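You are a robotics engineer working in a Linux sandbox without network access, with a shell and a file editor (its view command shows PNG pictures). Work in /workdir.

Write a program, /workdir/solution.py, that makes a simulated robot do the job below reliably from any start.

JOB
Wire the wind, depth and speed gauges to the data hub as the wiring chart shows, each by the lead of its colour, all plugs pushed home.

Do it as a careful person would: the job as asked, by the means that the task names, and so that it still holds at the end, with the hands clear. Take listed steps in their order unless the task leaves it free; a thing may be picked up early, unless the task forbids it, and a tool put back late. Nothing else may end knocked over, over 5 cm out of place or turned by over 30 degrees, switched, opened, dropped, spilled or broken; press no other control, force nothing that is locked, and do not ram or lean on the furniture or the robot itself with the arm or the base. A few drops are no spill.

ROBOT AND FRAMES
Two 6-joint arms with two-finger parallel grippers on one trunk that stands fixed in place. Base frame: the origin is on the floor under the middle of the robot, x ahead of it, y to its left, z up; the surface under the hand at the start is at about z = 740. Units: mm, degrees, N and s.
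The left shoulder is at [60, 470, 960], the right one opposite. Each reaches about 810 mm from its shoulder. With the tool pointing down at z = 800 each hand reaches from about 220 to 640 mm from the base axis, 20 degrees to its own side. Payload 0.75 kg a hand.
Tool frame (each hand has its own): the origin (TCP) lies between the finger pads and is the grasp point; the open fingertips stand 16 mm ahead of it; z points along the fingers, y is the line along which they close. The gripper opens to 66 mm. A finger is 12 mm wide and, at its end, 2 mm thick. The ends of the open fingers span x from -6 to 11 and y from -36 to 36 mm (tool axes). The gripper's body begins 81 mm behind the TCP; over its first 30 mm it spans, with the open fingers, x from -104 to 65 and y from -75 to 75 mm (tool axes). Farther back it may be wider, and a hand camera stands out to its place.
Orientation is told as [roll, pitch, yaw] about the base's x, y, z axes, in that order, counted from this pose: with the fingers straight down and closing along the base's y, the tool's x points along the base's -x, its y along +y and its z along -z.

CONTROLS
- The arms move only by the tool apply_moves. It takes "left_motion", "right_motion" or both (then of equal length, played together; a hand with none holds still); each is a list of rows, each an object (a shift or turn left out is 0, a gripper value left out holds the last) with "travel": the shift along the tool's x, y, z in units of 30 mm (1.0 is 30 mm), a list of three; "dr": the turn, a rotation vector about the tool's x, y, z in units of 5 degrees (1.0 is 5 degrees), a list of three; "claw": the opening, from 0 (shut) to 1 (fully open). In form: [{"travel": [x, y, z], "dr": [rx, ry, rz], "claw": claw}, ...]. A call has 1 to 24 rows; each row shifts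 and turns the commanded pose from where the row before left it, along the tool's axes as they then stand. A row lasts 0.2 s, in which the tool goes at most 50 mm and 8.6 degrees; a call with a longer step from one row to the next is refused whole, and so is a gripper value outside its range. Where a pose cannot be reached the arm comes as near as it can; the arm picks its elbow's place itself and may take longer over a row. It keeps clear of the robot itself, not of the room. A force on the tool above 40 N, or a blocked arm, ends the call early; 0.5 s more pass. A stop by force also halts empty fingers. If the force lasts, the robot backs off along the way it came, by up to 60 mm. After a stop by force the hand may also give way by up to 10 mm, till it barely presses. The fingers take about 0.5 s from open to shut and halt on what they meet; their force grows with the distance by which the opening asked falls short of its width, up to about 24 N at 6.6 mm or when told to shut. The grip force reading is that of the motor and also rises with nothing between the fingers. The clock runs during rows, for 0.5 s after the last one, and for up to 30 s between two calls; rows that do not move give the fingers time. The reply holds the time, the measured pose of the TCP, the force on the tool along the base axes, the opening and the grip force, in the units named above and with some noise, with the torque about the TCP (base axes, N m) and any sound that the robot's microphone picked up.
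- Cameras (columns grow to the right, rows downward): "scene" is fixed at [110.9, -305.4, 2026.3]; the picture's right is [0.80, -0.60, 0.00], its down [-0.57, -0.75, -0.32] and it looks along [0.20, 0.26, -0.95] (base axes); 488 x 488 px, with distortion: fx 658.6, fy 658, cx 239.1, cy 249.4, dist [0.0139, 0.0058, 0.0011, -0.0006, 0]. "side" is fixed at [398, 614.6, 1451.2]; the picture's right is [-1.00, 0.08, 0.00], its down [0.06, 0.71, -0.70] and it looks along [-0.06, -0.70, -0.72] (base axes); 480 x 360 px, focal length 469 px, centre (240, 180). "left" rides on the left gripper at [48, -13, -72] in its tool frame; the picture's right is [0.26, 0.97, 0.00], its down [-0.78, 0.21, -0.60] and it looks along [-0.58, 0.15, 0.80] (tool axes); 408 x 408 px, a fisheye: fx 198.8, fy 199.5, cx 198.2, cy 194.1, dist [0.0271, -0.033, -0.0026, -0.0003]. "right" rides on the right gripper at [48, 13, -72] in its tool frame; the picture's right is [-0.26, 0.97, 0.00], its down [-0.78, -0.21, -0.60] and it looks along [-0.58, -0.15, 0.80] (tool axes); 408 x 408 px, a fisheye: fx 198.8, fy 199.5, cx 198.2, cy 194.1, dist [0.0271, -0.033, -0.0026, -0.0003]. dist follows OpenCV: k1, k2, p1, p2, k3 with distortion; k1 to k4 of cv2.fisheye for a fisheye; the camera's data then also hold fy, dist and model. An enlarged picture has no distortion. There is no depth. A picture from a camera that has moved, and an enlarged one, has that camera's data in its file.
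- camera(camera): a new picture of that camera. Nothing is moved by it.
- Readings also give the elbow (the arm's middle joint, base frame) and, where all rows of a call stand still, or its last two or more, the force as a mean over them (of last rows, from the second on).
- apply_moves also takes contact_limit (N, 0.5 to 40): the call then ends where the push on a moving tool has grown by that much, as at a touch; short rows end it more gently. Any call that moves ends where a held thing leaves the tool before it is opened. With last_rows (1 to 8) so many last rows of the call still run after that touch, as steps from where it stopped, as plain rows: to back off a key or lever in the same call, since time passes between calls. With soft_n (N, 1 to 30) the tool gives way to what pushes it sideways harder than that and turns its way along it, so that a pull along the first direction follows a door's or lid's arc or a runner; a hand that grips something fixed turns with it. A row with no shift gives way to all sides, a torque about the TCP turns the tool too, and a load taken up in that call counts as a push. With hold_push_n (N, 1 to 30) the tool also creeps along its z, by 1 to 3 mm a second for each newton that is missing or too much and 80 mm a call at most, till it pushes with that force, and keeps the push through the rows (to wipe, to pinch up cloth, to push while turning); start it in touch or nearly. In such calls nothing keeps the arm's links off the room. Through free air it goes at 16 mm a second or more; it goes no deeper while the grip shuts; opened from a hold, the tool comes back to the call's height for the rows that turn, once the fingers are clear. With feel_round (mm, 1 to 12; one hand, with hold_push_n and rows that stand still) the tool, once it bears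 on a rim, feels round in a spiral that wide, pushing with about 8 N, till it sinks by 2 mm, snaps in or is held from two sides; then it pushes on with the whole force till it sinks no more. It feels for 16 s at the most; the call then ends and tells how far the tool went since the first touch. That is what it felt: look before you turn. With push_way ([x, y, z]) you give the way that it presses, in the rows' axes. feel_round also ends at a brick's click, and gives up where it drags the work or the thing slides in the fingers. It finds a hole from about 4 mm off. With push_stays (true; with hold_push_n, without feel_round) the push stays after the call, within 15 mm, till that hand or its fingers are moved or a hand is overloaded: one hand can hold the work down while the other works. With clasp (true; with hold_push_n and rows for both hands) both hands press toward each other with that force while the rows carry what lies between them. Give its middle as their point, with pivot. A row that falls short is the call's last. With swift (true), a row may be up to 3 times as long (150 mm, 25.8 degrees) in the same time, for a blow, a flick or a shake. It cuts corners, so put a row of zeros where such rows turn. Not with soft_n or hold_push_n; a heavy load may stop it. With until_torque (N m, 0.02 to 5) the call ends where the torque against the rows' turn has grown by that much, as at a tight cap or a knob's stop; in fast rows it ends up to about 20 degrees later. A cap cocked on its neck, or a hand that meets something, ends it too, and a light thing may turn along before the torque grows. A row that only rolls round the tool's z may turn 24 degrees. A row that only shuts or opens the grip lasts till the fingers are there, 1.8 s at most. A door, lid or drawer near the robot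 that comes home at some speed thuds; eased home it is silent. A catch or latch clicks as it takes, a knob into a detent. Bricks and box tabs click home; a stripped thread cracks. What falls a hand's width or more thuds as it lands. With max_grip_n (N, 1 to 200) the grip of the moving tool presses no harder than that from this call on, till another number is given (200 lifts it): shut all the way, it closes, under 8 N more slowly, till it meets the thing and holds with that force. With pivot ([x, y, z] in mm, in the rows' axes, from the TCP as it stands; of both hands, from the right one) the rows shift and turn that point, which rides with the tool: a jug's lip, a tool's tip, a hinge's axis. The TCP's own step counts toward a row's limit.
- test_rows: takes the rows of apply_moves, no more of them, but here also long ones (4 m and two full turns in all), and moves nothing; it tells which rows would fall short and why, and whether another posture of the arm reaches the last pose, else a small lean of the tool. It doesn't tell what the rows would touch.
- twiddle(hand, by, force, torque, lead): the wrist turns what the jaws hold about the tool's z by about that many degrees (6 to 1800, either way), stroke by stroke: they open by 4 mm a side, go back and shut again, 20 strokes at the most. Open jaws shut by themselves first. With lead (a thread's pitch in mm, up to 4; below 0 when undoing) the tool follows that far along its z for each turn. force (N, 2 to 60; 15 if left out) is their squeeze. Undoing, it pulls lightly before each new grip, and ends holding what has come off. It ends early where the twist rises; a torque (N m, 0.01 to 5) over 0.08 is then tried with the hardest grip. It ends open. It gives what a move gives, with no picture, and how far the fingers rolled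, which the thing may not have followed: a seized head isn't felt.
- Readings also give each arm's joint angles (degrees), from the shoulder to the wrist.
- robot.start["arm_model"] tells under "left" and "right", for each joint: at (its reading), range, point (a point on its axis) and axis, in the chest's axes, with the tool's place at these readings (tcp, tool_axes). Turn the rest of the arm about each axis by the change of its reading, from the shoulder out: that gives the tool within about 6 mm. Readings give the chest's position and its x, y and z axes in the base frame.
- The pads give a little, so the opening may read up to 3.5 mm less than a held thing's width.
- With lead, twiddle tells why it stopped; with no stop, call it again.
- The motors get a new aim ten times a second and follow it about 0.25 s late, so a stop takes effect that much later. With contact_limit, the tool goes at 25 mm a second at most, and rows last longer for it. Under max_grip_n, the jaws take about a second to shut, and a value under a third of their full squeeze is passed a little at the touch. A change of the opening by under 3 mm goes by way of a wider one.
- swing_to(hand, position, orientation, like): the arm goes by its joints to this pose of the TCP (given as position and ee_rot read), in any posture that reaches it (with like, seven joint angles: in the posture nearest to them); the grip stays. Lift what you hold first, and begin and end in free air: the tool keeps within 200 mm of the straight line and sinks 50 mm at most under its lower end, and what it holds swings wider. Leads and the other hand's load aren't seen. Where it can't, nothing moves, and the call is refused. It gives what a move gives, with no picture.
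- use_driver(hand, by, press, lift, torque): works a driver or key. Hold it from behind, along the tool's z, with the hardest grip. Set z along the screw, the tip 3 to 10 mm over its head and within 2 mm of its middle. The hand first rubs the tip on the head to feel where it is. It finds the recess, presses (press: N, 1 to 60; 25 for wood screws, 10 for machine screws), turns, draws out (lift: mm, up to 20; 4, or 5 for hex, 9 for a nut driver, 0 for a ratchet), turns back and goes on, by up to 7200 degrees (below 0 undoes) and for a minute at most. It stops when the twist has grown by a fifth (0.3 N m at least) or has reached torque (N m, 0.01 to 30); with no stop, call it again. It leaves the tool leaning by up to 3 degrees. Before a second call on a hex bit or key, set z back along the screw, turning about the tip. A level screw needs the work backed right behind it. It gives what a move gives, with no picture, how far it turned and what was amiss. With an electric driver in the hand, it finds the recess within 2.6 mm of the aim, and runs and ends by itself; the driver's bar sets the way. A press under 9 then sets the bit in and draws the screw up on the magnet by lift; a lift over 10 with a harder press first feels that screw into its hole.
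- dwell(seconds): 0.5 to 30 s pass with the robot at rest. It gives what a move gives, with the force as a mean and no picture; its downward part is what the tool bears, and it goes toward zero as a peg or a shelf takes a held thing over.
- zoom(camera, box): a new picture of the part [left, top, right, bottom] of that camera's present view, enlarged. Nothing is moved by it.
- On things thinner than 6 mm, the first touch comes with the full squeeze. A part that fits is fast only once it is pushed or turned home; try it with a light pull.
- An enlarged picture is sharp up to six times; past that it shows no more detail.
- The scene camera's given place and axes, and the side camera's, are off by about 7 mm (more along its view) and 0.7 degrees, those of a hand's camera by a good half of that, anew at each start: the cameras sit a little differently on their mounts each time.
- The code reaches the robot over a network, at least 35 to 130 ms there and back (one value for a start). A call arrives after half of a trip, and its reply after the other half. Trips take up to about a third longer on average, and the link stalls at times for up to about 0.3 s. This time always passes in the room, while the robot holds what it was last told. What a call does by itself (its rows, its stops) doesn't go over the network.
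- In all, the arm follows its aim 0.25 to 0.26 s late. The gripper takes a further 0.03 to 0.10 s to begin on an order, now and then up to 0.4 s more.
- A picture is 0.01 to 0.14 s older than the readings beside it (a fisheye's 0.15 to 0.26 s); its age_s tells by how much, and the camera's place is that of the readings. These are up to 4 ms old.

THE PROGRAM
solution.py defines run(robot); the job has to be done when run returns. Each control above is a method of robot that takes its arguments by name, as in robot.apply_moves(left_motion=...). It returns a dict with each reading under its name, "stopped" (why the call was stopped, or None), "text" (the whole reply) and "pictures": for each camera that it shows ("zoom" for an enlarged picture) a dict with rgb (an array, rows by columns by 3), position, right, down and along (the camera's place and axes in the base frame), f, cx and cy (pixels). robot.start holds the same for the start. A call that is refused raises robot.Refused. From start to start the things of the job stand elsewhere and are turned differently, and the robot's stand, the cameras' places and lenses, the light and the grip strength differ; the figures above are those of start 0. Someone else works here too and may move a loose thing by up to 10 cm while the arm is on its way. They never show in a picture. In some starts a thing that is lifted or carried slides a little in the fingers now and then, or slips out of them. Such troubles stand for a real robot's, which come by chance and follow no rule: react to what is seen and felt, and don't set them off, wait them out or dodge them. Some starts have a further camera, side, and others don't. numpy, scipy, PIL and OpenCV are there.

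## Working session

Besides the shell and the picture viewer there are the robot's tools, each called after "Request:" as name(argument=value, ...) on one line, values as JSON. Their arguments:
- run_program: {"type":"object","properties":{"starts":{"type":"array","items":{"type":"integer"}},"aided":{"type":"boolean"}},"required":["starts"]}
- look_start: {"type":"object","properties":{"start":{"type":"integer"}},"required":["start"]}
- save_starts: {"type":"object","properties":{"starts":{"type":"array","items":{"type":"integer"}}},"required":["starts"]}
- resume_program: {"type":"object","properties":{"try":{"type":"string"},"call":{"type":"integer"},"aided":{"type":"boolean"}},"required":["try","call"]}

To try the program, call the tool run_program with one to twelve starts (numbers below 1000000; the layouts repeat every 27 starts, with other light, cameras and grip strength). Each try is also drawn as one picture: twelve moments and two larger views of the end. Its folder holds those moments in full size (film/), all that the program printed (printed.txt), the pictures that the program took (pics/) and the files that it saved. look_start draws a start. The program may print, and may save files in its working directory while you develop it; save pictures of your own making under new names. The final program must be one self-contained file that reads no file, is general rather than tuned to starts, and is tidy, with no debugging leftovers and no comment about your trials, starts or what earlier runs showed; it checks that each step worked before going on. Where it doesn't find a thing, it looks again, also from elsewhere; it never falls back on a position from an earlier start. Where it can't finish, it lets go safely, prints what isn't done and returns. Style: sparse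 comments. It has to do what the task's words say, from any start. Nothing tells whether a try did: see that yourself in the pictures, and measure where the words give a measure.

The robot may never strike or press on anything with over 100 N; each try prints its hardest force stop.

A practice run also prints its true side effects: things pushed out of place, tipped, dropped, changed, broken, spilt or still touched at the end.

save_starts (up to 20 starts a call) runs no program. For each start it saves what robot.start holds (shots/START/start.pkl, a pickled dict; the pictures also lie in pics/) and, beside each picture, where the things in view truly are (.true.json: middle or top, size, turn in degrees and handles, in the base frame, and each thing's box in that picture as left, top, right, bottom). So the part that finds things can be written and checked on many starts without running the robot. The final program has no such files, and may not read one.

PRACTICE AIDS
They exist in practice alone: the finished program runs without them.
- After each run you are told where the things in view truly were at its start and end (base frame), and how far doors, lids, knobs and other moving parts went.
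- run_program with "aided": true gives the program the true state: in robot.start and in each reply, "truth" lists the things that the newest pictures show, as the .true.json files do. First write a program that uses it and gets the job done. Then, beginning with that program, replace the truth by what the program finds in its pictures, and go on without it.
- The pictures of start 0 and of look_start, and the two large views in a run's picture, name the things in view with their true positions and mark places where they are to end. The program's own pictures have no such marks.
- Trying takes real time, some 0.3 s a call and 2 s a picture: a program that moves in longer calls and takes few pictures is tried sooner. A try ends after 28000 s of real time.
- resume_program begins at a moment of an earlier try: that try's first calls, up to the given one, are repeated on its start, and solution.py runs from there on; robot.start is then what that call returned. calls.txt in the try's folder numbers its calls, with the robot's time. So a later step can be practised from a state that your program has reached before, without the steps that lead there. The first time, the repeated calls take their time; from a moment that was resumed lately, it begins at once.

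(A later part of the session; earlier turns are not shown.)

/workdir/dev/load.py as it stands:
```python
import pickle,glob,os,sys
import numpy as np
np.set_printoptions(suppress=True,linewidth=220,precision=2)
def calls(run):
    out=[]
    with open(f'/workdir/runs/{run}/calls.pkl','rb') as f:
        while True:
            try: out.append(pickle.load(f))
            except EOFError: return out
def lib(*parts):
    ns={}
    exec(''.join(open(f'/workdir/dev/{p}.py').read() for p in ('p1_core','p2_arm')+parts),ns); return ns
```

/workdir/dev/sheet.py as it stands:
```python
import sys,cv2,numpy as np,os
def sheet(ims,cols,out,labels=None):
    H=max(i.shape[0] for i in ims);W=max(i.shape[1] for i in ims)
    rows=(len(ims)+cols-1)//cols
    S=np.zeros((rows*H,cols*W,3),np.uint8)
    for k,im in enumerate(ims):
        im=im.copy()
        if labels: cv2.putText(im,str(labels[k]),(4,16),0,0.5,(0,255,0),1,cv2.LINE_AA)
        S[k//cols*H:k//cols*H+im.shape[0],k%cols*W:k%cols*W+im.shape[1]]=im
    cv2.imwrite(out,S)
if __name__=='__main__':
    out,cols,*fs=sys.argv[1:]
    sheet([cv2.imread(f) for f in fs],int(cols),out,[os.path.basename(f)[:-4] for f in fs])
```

Request:
run_program(starts=[0,5,8])

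```text
start 0: the program crashed; ended at 390 s after 251 calls; force stops 0; side effects: none; picture: runs/014_start0/film.png
truly, at the start (base frame, mm): yellow lead middle [297.0, 165.0, 744.0]; yellow plug middle [406.0, 237.0, 748.0], turned -74.0 degrees; yellow plug middle [409.0, 141.0, 748.0], turned -77.0 degrees; red lead middle [295.0, 62.0, 744.0]; red plug middle [407.0, 59.0, 748.0], turned -118.0 degrees; red plug middle [386.0, -33.0, 748.0], turned -118.0 degrees; blue lead middle [332.0, -235.0, 743.0]; blue plug middle [412.0, -157.0, 748.0], turned -58.0 degrees; blue plug middle [462.0, -238.0, 748.0], turned -58.0 degrees; scrap tray middle [320.0, 335.0, 752.0], turned -90.0 degrees; new filter element middle [500.0, 328.0, 776.0], turned -90.0 degrees; red t-shirt middle [365.0, -409.0, 767.0], its own corners (two of the hem, then the upper outer ends) [[393.0, -422.0, 746.0], [404.0, -399.0, 746.0], [354.0, -317.0, 745.0], [458.0, -485.0, 745.0]], the middle of its top edge [351.0, -453.0, 745.0], 25% lying open; washing basket middle [488.0, -398.0, 765.0], turned -90.0 degrees; yellow t-shirt middle [593.0, -392.0, 778.0], its own corners (two of the hem, then the upper outer ends) [[610.0, -370.0, 745.0], [602.0, -421.0, 746.0], [630.0, -474.0, 745.0], [543.0, -344.0, 745.0]], the middle of its top edge [596.0, -421.0, 811.0], 18% lying open
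truly, at the end (base frame, mm): yellow lead middle [408.0, 7.0, 762.0]; yellow plug middle [507.0, 107.0, 781.0], turned -89.0 degrees; yellow plug middle [507.0, -85.0, 782.0], turned -89.0 degrees; red lead middle [412.0, -101.0, 761.0]; red plug middle [508.0, -3.0, 781.0], turned -89.0 degrees; red plug middle [508.0, -185.0, 781.0], turned -90.0 degrees; blue lead middle [391.0, 56.0, 750.0]; blue plug middle [508.0, 190.0, 781.0], turned -90.0 degrees; blue plug middle [383.0, -141.0, 748.0], turned -154.0 degrees; tee bolt middle [419.0, 557.0, 807.0], turned -140.0 degrees; clogged filter element middle [305.0, 535.0, 776.0], turned -90.0 degrees; red t-shirt middle [365.0, -409.0, 767.0], its own corners (two of the hem, then the upper outer ends) [[393.0, -422.0, 746.0], [404.0, -399.0, 746.0], [354.0, -317.0, 745.0], [458.0, -485.0, 745.0]], the middle of its top edge [351.0, -453.0, 745.0], 25% lying open; scrap tray middle [320.0, 335.0, 752.0], turned -90.0 degrees; washing basket middle [488.0, -398.0, 765.0], turned -90.0 degrees; new filter element middle [500.0, 328.0, 776.0], turned -90.0 degrees; filter lid middle [520.0, 662.0, 776.0], turned -90.0 degrees
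calls 251 troubles 1
Traceback (most recent call last):
  File "solution.py", line 1264, in run
    try: _run0(robot)
         ~~~~~^^^^^^^
  File "solution.py", line 1174, in run
    Job(robot).run()
    ~~~~~~~~~~~~~~^^
  File "solution.py", line 1168, in run
    self.step()
    ~~~~~~~~~^^
  File "solution.py", line 1144, in step
    raise Trouble("no hand can get at a loose plug")
<run_path>.Trouble: no hand can get at a loose plug

start 5: the program ran to its end; ended at 573 s after 357 calls; force stops 0; side effects: none; picture: runs/014_start5/film.png
truly, at the start (base frame, mm): yellow lead middle [311.0, 181.0, 743.0]; yellow plug middle [430.0, 210.0, 748.0], turned -99.0 degrees; yellow plug middle [414.0, 115.0, 748.0], turned -99.0 degrees; red lead middle [349.0, -86.0, 743.0]; red plug middle [418.0, 16.0, 748.0], turned -58.0 degrees; red plug middle [470.0, -66.0, 748.0], turned -58.0 degrees; blue lead middle [282.0, -164.0, 744.0]; blue plug middle [380.0, -87.0, 748.0], turned -71.0 degrees; blue plug middle [402.0, -179.0, 748.0], turned -76.0 degrees; scrap tray middle [320.0, 335.0, 752.0], turned -90.0 degrees; new filter element middle [500.0, 328.0, 776.0], turned -90.0 degrees; red t-shirt middle [365.0, -409.0, 767.0], its own corners (two of the hem, then the upper outer ends) [[393.0, -422.0, 746.0], [404.0, -399.0, 746.0], [354.0, -317.0, 745.0], [458.0, -484.0, 745.0]], the middle of its top edge [351.0, -452.0, 745.0], 25% lying open
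truly, at the end (base frame, mm): yellow lead middle [405.0, 12.0, 760.0]; yellow plug middle [508.0, 107.0, 782.0], turned -89.0 degrees; yellow plug middle [508.0, -85.0, 782.0], turned -90.0 degrees; red lead middle [404.0, -93.0, 761.0]; red plug middle [508.0, -2.0, 782.0], turned -90.0 degrees; red plug middle [508.0, -185.0, 782.0], turned -90.0 degrees; blue lead middle [399.0, 119.0, 761.0]; blue plug middle [508.0, 190.0, 782.0], turned -90.0 degrees; blue plug middle [508.0, 52.0, 781.0], turned -89.0 degrees; tee bolt middle [419.0, 558.0, 807.0], turned -140.0 degrees; clogged filter element middle [305.0, 535.0, 776.0], turned -90.0 degrees; red t-shirt middle [365.0, -409.0, 767.0], its own corners (two of the hem, then the upper outer ends) [[393.0, -422.0, 746.0], [404.0, -399.0, 746.0], [354.0, -317.0, 745.0], [458.0, -484.0, 745.0]], the middle of its top edge [351.0, -452.0, 745.0], 25% lying open; scrap tray middle [320.0, 336.0, 752.0], turned -90.0 degrees; washing basket middle [488.0, -398.0, 765.0], turned -90.0 degrees; new filter element middle [500.0, 328.0, 776.0], turned -90.0 degrees; yellow t-shirt middle [593.0, -391.0, 778.0], its own corners (two of the hem, then the upper outer ends) [[610.0, -369.0, 745.0], [602.0, -421.0, 746.0], [630.0, -474.0, 745.0], [543.0, -344.0, 745.0]], the middle of its top edge [596.0, -421.0, 811.0], 18% lying open
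calls 357 troubles 2

start 8: the program ran to its end; ended at 478 s after 298 calls; force stops 0; side effects: none; picture: runs/014_start8/film.png
truly, at the start (base frame, mm): yellow lead middle [347.0, 100.0, 743.0]; yellow plug middle [460.0, 148.0, 748.0], turned -90.0 degrees; yellow plug middle [460.0, 52.0, 748.0], turned -90.0 degrees; red lead middle [294.0, 60.0, 744.0]; red plug middle [411.0, 97.0, 748.0], turned -96.0 degrees; red plug middle [402.0, 1.0, 748.0], turned -95.0 degrees; blue lead middle [269.0, -269.0, 743.0]; blue plug middle [348.0, -174.0, 748.0], turned -63.0 degrees; blue plug middle [392.0, -259.0, 748.0], turned -63.0 degrees; scrap tray middle [320.0, 285.0, 752.0], turned -90.0 degrees; new filter element middle [500.0, 278.0, 776.0], turned -90.0 degrees; red t-shirt middle [365.0, -459.0, 767.0], its own corners (two of the hem, then the upper outer ends) [[393.0, -472.0, 746.0], [404.0, -449.0, 746.0], [354.0, -367.0, 745.0], [458.0, -535.0, 745.0]], the middle of its top edge [351.0, -503.0, 745.0], 25% lying open
truly, at the end (base frame, mm): yellow lead middle [405.0, -39.0, 760.0]; yellow plug middle [508.0, 58.0, 782.0], turned -90.0 degrees; yellow plug middle [508.0, -135.0, 782.0], turned -90.0 degrees; red lead middle [404.0, -142.0, 760.0]; red plug middle [508.0, -52.0, 782.0], turned -90.0 degrees; red plug middle [508.0, -235.0, 782.0], turned -90.0 degrees; blue lead middle [399.0, 70.0, 761.0]; blue plug middle [508.0, 140.0, 782.0], turned -89.0 degrees; blue plug middle [507.0, 3.0, 782.0], turned -90.0 degrees; tee bolt middle [419.0, 507.0, 807.0], turned -140.0 degrees; clogged filter element middle [305.0, 485.0, 776.0], turned -90.0 degrees; red t-shirt middle [365.0, -459.0, 767.0],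 its own corners (two of the hem, then the upper outer ends) [[393.0, -472.0, 746.0], [404.0, -449.0, 746.0], [354.0, -367.0, 745.0], [458.0, -535.0, 745.0]], the middle of its top edge [351.0, -503.0, 745.0], 25% lying open; washing basket middle [488.0, -448.0, 765.0], turned -90.0 degrees; scrap tray middle [320.0, 285.0, 752.0], turned -90.0 degrees; filter lid middle [520.0, 612.0, 776.0], turned -90.0 degrees; new filter element middle [500.0, 278.0, 776.0], turned -90.0 degrees
calls 298 troubles 0
```

```bash
cd /workdir; cat > dev/brief.sh <<'E'
#!/bin/bash
# brief log of a run
grep -E "plan|TROUBLE|STOP|PROUD|pop|thud|search|recover|low plug|False|push_again|END" runs/$1/log.txt | cut -c1-170
E
chmod +x dev/brief.sh; for s in 0 5 8; do echo == $s; dev/brief.sh 014_start$s; done; python3 dev/sheet.py /tmp/s.png 3 runs/014_start0/dbg/top*.png
```

```text
== 0
[ 27   40] plan blue (-114,-210 h30) -> 137.5: right pitch 15 ASIDE RELAY to (-230,20 h75)
[ 45   72] plan red (-140,-84 h-23) -> -237.5: right pitch 25 roll 0
[ 73  113] plan blue (-166,-90 h60) -> 137.5: right pitch 0 ASIDE CABLE (-199,-135 h42) RELAY to (-274,-124 h75)
[ 86  140] plan red (-41,10 h30) -> -55.0: left pitch 25 roll -5
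[111  176] push_home False [8.8 0.1 0.1]
[121  193] enter False (0, -1.3) [-0.2  0.7 -2.6]
[131  208] enter False (0, 1.3) [ 1.4  0.5 -1. ]
[148  230] plan yellow (-96,59 h82) -> -137.5: left pitch 15 RELAY to (-80,-10 h15)
[164  260] plan yellow (-161,79 h67) -> 55.0: left pitch 25 roll 0
[193  304] plan yellow (-64,-6 h52) -> -137.5: right pitch 25 roll 0
[222  346] plan blue (-263,-74 h90) -> 137.5: left pitch 16 roll 0
[251  390] plan TROUBLE no hand can take the blue plug to its socket
[251  390] END
== 5
[ 27   40] plan blue (-148,-137 h22) -> 137.5: right pitch 15 ASIDE RELAY to (-230,-10 h75)
[ 44   72] plan blue (-122,-230 h7) -> 0.0: right pitch 15 ASIDE RELAY to (-260,35 h90)
[ 62  106] plan red (-56,-117 h37) -> -237.5: right pitch 25 roll 0
[ 92  148] plan red (-107,-36 h45) -> -55.0: right pitch 25 roll 5
[121  191] plan yellow (-111,64 h-8) -> -137.5: left pitch 25 RELAY to (-90,-115 h-30)
[138  222] plan yellow (-92,156 h37) -> 55.0: left pitch 25 roll 0
[165  260] plan yellow (-94,-119 h-30) -> -137.5: right pitch 25 roll 0
[193  300] plan blue (-256,30 h90) -> 137.5: left pitch 25 roll 0
[203  317]    STOP stopped in row 12 (left hand): the held thing left the tool; the commanded pose is now the measured one
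[203  317] plug_in TROUBLE the left hand was stopped: stopped in row 12 (left hand): the held thing left the tool; the commanded pose is now the measured one
[206  321] recover 
[209  325] plan blue (-224,40 h82) -> 137.5: left pitch 25 roll 0
[231  363] enter False (0, 0) [-3.1  1.6 -1.2]
[241  382] enter False (0, -1.3) [-2.8 -3.5  0.8]
[251  400] enter False (0, 1.3) [-3.5  4.7 -1.2]
[261  420] enter False (1.3, 0) [-3.6  6.3 -2. ]
[271  440] enter False (-1.3, 0) [-4.1  1.5 -0.8]
[271  440] plug_in TROUBLE the blue plug doesn't go home
[275  447] recover 
[278  451] plan blue (-196,201 h60) -> 137.5: left pitch 25 roll 0
[305  489] plan blue (-79,155 h60) -> 0.0: left pitch 15 CABLE (-100,120 h54) RELAY to (-106,25 h-30)
[319  518] plan blue (-71,5 h-30) -> 0.0: left pitch 25 roll 0
[341  552] enter False (0, 0) [-0.5  2.4 -3.4]
[357  573] END
== 8
[ 27   41] plan red (-124,-1 h-8) -> -237.5: right pitch 15 ASIDE RELAY to (-70,-190 h-15)
[ 44   72] plan blue (-176,-176 h30) -> 137.5: right pitch 15 ASIDE RELAY to (-250,5 h75)
[ 61  103] plan red (-110,82 h52) -> -55.0: left pitch 15 ASIDE RELAY to (-170,95 h45)
[ 77  132] plan blue (-130,-258 h-8) -> 0.0: right pitch 15 ASIDE RELAY to (-170,-280 h-30)
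[ 93  158] plan yellow (-64,51 h-0) -> -137.5: left pitch 15 RELAY to (-70,5 h-0)
[110  188] plan yellow (-70,5 h-8) -> -137.5: right pitch 25 roll 0
[139  232] plan red (-155,38 h45) -> -55.0: right pitch 15 ASIDE CABLE (-194,-2 h45) RELAY to (-244,-109 h75)
[153  262] plan yellow (-65,135 h60) -> 55.0: left pitch 25 roll 0
[185  310] plan red (-221,-59 h67) -> -55.0: right pitch 16 roll 0
[213  353] plan red (-74,-180 h-8) -> -237.5: right pitch 25 roll 0
[240  391] plan blue (-176,-275 h-23) -> 0.0: right pitch 25 roll 5
[269  434] plan blue (-256,38 h90) -> 137.5: left pitch 25 roll 0
[298  478] END
```

View /tmp/s.png

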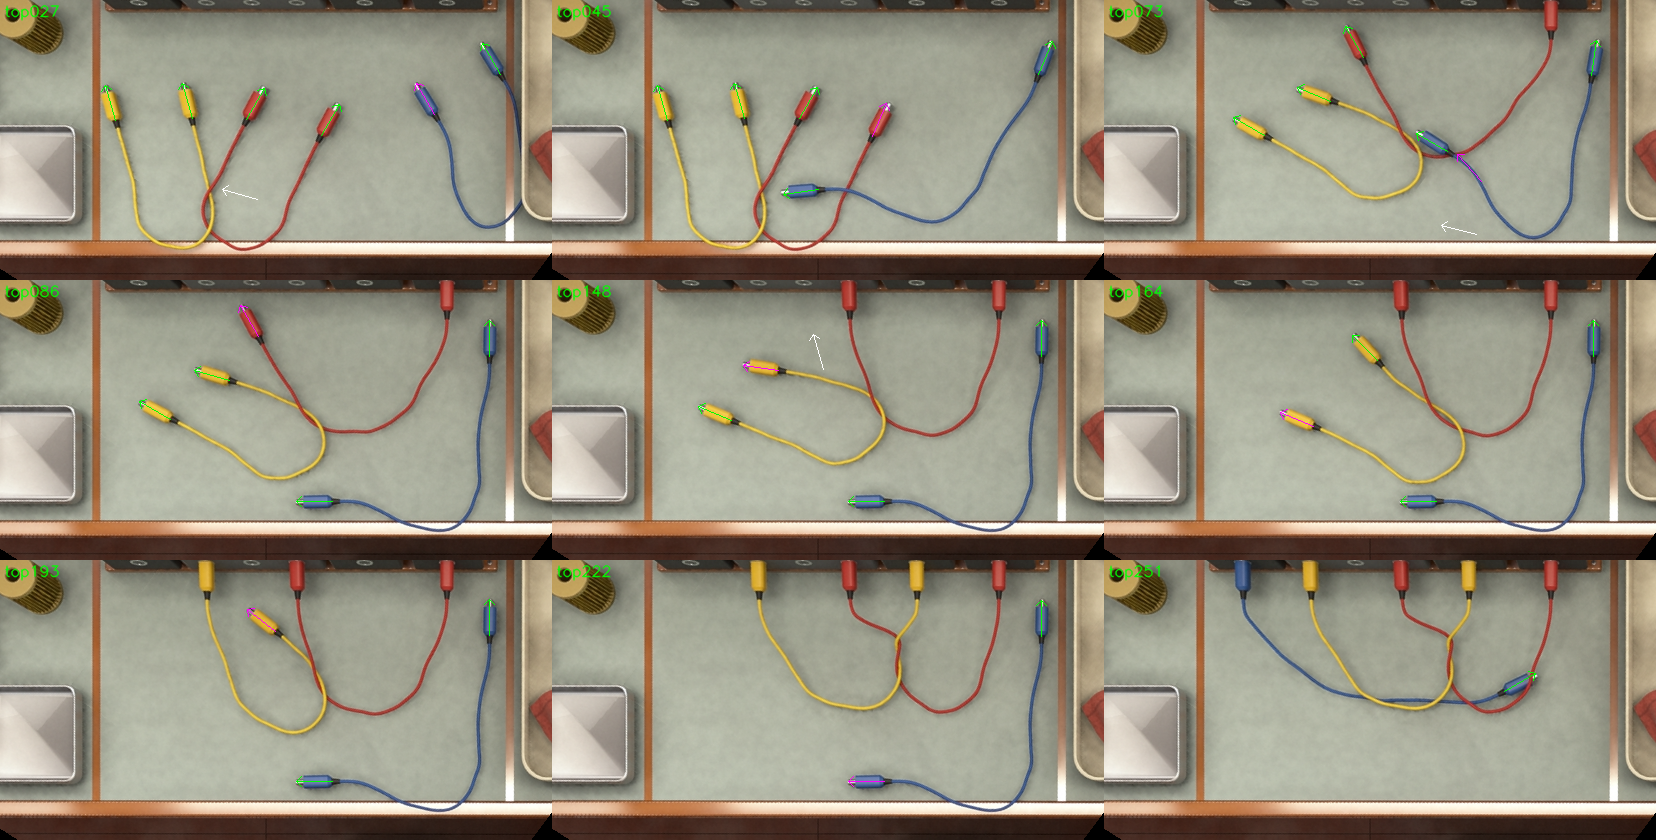

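```bash
cd /workdir && ls -la --time-style=full-iso runs/014_start*/{log.txt,solution.py} | cut -c30-; sed -n '/ 86  140\] plan/,/148  230/p' runs/014_start0/log.txt | cut -c1-190; sed -n '/209  325\] plan/,/357  573/p' runs/014_start5/log.txt | cut -c1-190
```

```text
1 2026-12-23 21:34:42.895860728 +0000 runs/014_start0/log.txt
6 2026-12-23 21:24:36.876217530 +0000 runs/014_start0/solution.py
3 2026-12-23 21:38:51.784054727 +0000 runs/014_start5/log.txt
6 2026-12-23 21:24:37.454584113 +0000 runs/014_start5/solution.py
6 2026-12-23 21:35:52.492328618 +0000 runs/014_start8/log.txt
6 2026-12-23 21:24:37.036176144 +0000 runs/014_start8/solution.py
[ 86  140] plan red (-41,10 h30) -> -55.0: left pitch 25 roll -5
[ 91  150] locate [-1.3  1.1 -1.5] -2
[ 95  156] pick width 15.4
[ 98  159] sight ring 0.86 tip [-33.8   1.6   6.4] apex [-20.   -0.8  -7.9] pitch 24.5 shift [ 5.  -5.7 -0.2] tilt [-0.1 -0.  -1. ]
[101  162] sight ring 0.70 tip [-11.2  -1.2  -0.5] apex [-19.9  -1.1  -8.1] pitch 24.6 shift [ 4.8 -6.3 -0.4] tilt [ 0.  -0.3 -0.7]
[103  165] enter True (0, 0) [ 2.5 -0.4 -1.4]
[111  176] sight ring 0.11 tip [8.8 0.1 0.1] apex [-19.5  -0.7  -8.3] pitch 19.8 shift [ 5.  -6.5 -0.6] tilt [ 0.1 -0.7 -0.7]
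[111  176] push_home False [8.8 0.1 0.1]
[114  178] sight ring 0.58 tip [-7.4  1.6 -0.1] apex [-19.7  -0.2  -7.9] pitch 23.7 shift [ 4.9 -5.7 -0.4] tilt [ 0.1 -0.5 -0.6]
[121  193] enter False (0, -1.3) [-0.2  0.7 -2.6]
[124  194] sight ring 0.00 tip [-9.1 -1.5 15.4] apex [-19.5  -0.5  -8. ] pitch 25.6 shift [ 5.  -5.9 -0.4] tilt [ 0.1 -0.3 -0.7]
[131  208] enter False (0, 1.3) [ 1.4  0.5 -1. ]
[134  209] sight ring 0.03 tip [-9.   1.5 11.6] apex [-19.6  -0.1  -8.1] pitch 23.8 shift [ 4.9 -5.8 -0.5] tilt [ 0.1 -0.3 -0.7]
[136  214] enter True (1.3, 0) [ 2.8 -0.2  0.2]
[138  219]    SOUND heard: snap
[141  220] sight ring 0.11 tip [10.5 -0.   1.2] apex [-19.7  -0.2  -8.6] pitch 20.8 shift [ 5.  -5.9 -0.3] tilt [ 0.1 -0.5 -0.6]
[141  220] push_home True [10.5 -0.1  1.2]
[144  224] plug_in 
[148  230] survey b:(-64,-287 h-0)(-263,-74 h90) y:(-96,59 h82)(-154,116 h67) seated {-55.0: 0.5, -237.5: 0.5}
[209  325] plan blue (-224,40 h82) -> 137.5: left pitch 25 roll 0
[214  334] locate [2.4 1.8 0.6] 0
[218  339] pick width 14.8
[221  345] sight ring 0.97 tip [-35.    0.2  -5.1] apex [-18.4   0.3  -7.6] pitch 38.1 shift [-7.3 16.  -4.2] tilt [-2.9  1.8  6. ]
[224  347] sight ring 0.08 tip [-9.8 -0.6  0.6] apex [-18.    0.6  -7.8] pitch 38.4 shift [-7.3 16.  -4.2] tilt [-2.9  1.8  6. ]
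[231  363] enter False (0, 0) [-3.1  1.6 -1.2]
[234  364] sight ring 0.03 tip [-8.7 10.4  8.9] apex [-17.6   0.2  -8. ] pitch 38.2 shift [-7.3 16.  -4.2] tilt [-2.9  1.8  6. ]
[241  382] enter False (0, -1.3) [-2.8 -3.5  0.8]
[244  383] sight ring 0.03 tip [-7.5 17.6  0.3] apex [-17.6   0.2  -7.7] pitch 39.0 shift [-7.3 16.  -4.2] tilt [-2.9  1.8  6. ]
[251  400] enter False (0, 1.3) [-3.5  4.7 -1.2]
[254  402] sight ring 0.08 tip [-8.8  3.8 15.9] apex [-17.6   0.1  -7.7] pitch 38.8 shift [-7.3 16.  -4.2] tilt [-2.9  1.8  6. ]
[261  420] enter False (1.3, 0) [-3.6  6.3 -2. ]
[264  421] sight ring 0.02 tip [-8.6  8.9 10.4] apex [-17.3  -0.   -7.9] pitch 40.1 shift [-7.3 16.  -4.2] tilt [-2.9  1.8  6. ]
[271  440] enter False (-1.3, 0) [-4.1  1.5 -0.8]
[271  440] plug_in TROUBLE the blue plug doesn't go home
[275  447] recover 
[278  451] survey b:(-196,201 h60)(-86,155 h52) seated {55.0: 0.6, -137.5: 0.8, -55.0: 0.8, -237.5: 0.6}
[278  451] plan blue (-196,201 h60) -> 137.5: left pitch 25 roll 0
[282  459] locate [ 4.3  1.2 -0.7] -4
[286  465] pick width 14.8
[289  469] sight ring 0.75 tip [-42.2   4.7  -6.8] apex [-17.2   0.2  -7.1] pitch 25.0 shift [-7.7 15.9 -3.7] tilt [-2.7  1.9  6.1]
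[292  472] sight ring 0.56 tip [-6.9 -2.1  1.9] apex [-17.3  -0.1  -7.3] pitch 25.2 shift [-7.5 15.7 -4.2] tilt [-3.1  1.9  5.8]
[294  476] enter True (0, 0) [ 3.5  0.5 -0.4]
[296  480]    SOUND heard: snap
[299  481] sight ring 0.20 tip [10.8  0.1  0.2] apex [-16.7   0.2  -7.4] pitch 25.2 shift [-7.6 15.6 -3.9] tilt [-3.2  2.   5.7]
[299  481] push_home True [10.8  0.1  0.2]
[302  485] plug_in 
[305  489] survey b:(-79,155 h60) seated {55.0: 0.6, -137.5: 0.8, 137.5: 0.6, -55.0: 0.8, -237.5: 0.6}
[305  489] plan blue (-79,155 h60) -> 0.0: left pitch 15 CABLE (-100,120 h54) RELAY to (-106,25 h-30)
[310  501] pick width 1.9
[316  513] put_down 
[319  518] survey b:(-71,5 h-30) seated {55.0: 0.6, -137.5: 0.8, 137.5: 0.6, -55.0: 0.8, -237.5: 0.6}
[319  518] plan blue (-71,5 h-30) -> 0.0: left pitch 25 roll 0
[324  527] locate [ 2.1 -2.8  1.5] 5
[328  532] pick width 14.8
[331  535] sight ring 0.97 tip [-37.8  -0.2  -0.9] apex [-17.4  -0.1  -7.7] pitch 31.7 shift [-8.6 14.7 -4.8] tilt [-2.7  2.5  5.4]
[334  538] sight ring 0.44 tip [-7.5  1.5  0. ] apex [-16.8   0.1  -7.8] pitch 31.8 shift [-7.  16.5 -5.2] tilt [-3.1  2.9  5.2]
[341  552] enter False (0, 0) [-0.5  2.4 -3.4]
[344  553] sight ring 0.05 tip [-6.9  2.3 14.8] apex [-16.5  -0.4  -8.3] pitch 32.1 shift [-6.6 16.3 -5.5] tilt [-3.2  2.8  5.3]
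[346  558] enter True (0, -1.3) [ 4.1 -0.   0.3]
[348  563]    SOUND heard: snap
[351  564] sight ring 0.22 tip [9.6 0.2 0.4] apex [-16.7  -0.4  -8. ] pitch 28.9 shift [-7.  16.4 -5.4] tilt [-3.4  3.1  5.1]
[351  564] push_home True [9.6 0.2 0.4]
[354  568] plug_in 
[357  573] survey  seated {55.0: 0.6, -137.5: 0.8, 0.0: 0.7, 137.5: 0.6, -55.0: 0.8, -237.5: 0.6}
```

```bash
cd /workdir && cat > /tmp/a.py <<'E'
import sys; sys.path.insert(0,'dev')
from load import *
def show(run,a,b,side):
    c=calls(run)
    for i in range(a,b):
        n,k,r=c[i]
        if n!='apply_moves': print(i+1,n); continue
        rows=k[side+'_motion']
        t=np.sum([x.get('travel',[0,0,0]) for x in rows],0)*30; d=np.sum([x.get('dr',[0,0,0]) for x in rows],0)*5
        print(i+1,len(rows),'cmd',t.round(1),d.round(1),'pos',r[side+'_position'],r[side+'_ee_rot'],'F',r[side+'_ft_force'],r[side+'_joint angles'][1:4])
show('014_start0',98,124,'left'); print()
show('014_start5',221,234,'left')
E
python3 /tmp/a.py; d=runs/014_start5/dbg; python3 dev/sheet.py /tmp/s.png 3 $d/214*plug0.jpg $d/221*panel0.jpg $d/221*plug0.jpg $d/224*panel0.jpg $d/224*plug0.jpg runs/014_start0/dbg/111*plug0.jpg
```

```text
99 9 cmd [-24.2  -1.5  14.8] [ 2.9  0.2 -1.2] pos [484.4, 0.2, 789.5] [-8.2, -24.2, 3.8] F [-6.3, 8.5, 2.5] [56.2, 0.0, 54.9]
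100 camera
101 zoom
102 6 cmd [-8.2  1.4  2.9] [ 1.5  0.1 -0.5] pos [494.1, 1.2, 790.3] [-10.3, -24.0, 4.7] F [-1.9, 1.9, 1.8] [56.4, 0.0, 54.5]
103 6 cmd [-4.8  1.5  2.7] [-0.5  0.2  0.4] pos [498.1, 1.1, 788.8] [-10.0, -23.8, 4.5] F [-11.4, 13.7, 3.6] [57.4, 0.0, 52.6]
104 11 cmd [-14.7   5.7   2.9] [-0.1 -0.8 -0.4] pos [502.0, 1.0, 788.6] [-9.7, -23.7, 4.2] F [-16.5, 14.4, 3.3] [58.2, 0.0, 51.0]
105 7 cmd [-12.6   6.2   0.9] [ 0.3 -1.2 -0.8] pos [503.0, 0.9, 788.1] [-9.9, -23.9, 4.4] F [-14.6, 9.7, 3.0] [58.3, 0.0, 50.9]
106 6 cmd [-9.2  6.8  0.7] [-0.3 -0.6 -0.5] pos [504.5, 1.0, 787.1] [-10.2, -24.3, 4.4] F [-14.2, 6.7, -0.2] [58.3, 0.0, 51.3]
107 5 cmd [-9.7  5.8  0.5] [-0.4 -0.3 -0.6] pos [504.7, 1.5, 787.3] [-9.6, -24.3, 3.4] F [-17.2, 8.5, -0.9] [58.4, 0.0, 51.0]
108 4 cmd [-11.9   7.2   0.7] [-0.2 -0.6 -1.6] pos [505.2, 1.4, 787.6] [-9.8, -24.3, 4.0] F [-18.3, 6.4, -3.6] [58.5, 0.0, 50.8]
109 4 cmd [ 53.7 -31.1  -4.7] [0.9 3.3 3.7] pos [505.5, 1.4, 787.3] [-10.2, -24.2, 4.7] F [0.4, -1.1, 2.9] [58.5, 0.0, 50.9]
110 camera
111 zoom
112 7 cmd [16.7 -1.6 -9.7] [-2.1  5.6  1.5] pos [489.3, 3.6, 792.3] [-7.0, -19.2, 2.1] F [-9.0, 11.5, 1.1] [58.5, 0.0, 48.2]
113 camera
114 zoom
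115 5 cmd [-3.1 -3.1  4.8] [-1.6 -4.2 -0.3] pos [492.3, -1.4, 789.3] [-5.6, -22.9, 2.9] F [-8.1, 12.3, 2.3] [60.1, 0.0, 46.5]
116 9 cmd [-8.8  4.8  3.9] [-0.5 -0.1 -0.2] pos [496.3, -2.2, 787.7] [-5.5, -22.9, 2.5] F [-12.2, 13.7, 2.6] [61.2, 0.0, 44.5]
117 6 cmd [ -9.3  -1.9 -14.9] [ 0.9 -1.2 -0.7] pos [496.0, 0.8, 785.3] [-5.4, -22.9, 2.9] F [6.8, -11.6, -5.8] [60.8, 0.0, 45.8]
118 6 cmd [7.3 4.8 9.9] [-1.   0.6  0.4] pos [495.9, 1.5, 783.5] [-5.2, -23.0, 2.8] F [0.5, -3.5, -2.3] [60.8, 0.0, 46.2]
119 8 cmd [-2.2 -1.1 -5. ] [ 0.2 -0.2 -0.1] pos [496.0, 4.2, 783.5] [-4.7, -22.8, 2.8] F [2.6, -2.9, -3.1] [60.8, 0.0, 46.2]
120 8 cmd [-2.  -3.8 -4.8] [ 0.7 -0.4 -0.1] pos [496.0, 2.3, 785.3] [-5.0, -23.0, 2.7] F [10.9, -15.0, -5.1] [60.6, 0.0, 46.2]
121 7 cmd [-1.4 -1.8 -3.3] [ 0.4 -0.2 -0.2] pos [495.8, 1.3, 787.6] [-5.4, -23.2, 3.1] F [7.5, -10.3, -5.1] [60.4, 0.0, 46.3]
122 5 cmd [  6.6  -5.4 -19.7] [ 1.2 -0.6  0.1] pos [486.7, -0.5, 806.2] [-7.0, -24.0, 3.8] F [11.3, -13.3, -3.6] [56.0, 0.0, 51.6]
123 camera
124 zoom

222 8 cmd [-17.1   1.4  14.2] [ -0.2 -13.2   2.5] pos [481.3, 178.6, 793.8] [5.6, -39.6, -10.6] F [1.5, -2.2, 2.6] [33.9, 0.0, 105.9]
223 camera
224 zoom
225 5 cmd [-9.6  2.2  5.6] [-0.5 -0.8 -0.2] pos [487.3, 179.6, 791.5] [6.1, -39.4, -11.0] F [-4.5, 5.2, 3.7] [34.7, 0.0, 104.7]
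226 9 cmd [-7.2  0.5  4.2] [-0.1 -0.5 -0.1] pos [488.1, 176.5, 788.6] [6.3, -39.3, -11.3] F [-14.6, 7.1, 5.5] [35.4, 0.0, 103.9]
227 10 cmd [-13.3   0.5 -11.4] [ 0.8 -1.7 -1. ] pos [487.7, 174.8, 789.4] [5.3, -39.7, -10.1] F [-3.5, -4.2, -7.5] [35.4, 0.0, 104.0]
228 10 cmd [-1.5  4.5 -2.6] [-0.3 -0.2  0.6] pos [489.1, 175.6, 793.3] [6.4, -40.0, -12.0] F [6.9, -11.1, -12.9] [34.9, 0.0, 104.2]
229 8 cmd [11.9  5.8  8. ] [-1.3  1.3 -0.2] pos [489.0, 175.8, 793.1] [6.8, -40.1, -12.7] F [3.7, -8.1, -5.7] [34.9, 0.0, 104.4]
230 8 cmd [0.6 3.1 0. ] [-0.5  0.4 -1.3] pos [487.8, 178.5, 792.7] [6.1, -40.1, -10.5] F [-1.3, -5.3, -2.7] [34.8, 0.0, 104.6]
231 8 cmd [-0.  -0.5 -0.2] [0.5 0.2 0.3] pos [488.0, 180.4, 791.9] [6.1, -39.7, -10.4] F [0.2, -6.2, -4.7] [34.7, 0.0, 104.6]
232 4 cmd [  3.1  -4.1 -17.7] [ 0.8 -1.   0.1] pos [482.9, 188.6, 801.5] [5.7, -40.2, -9.3] F [6.2, -4.4, -5.8] [32.4, 0.0, 107.2]
233 camera
234 zoom
```

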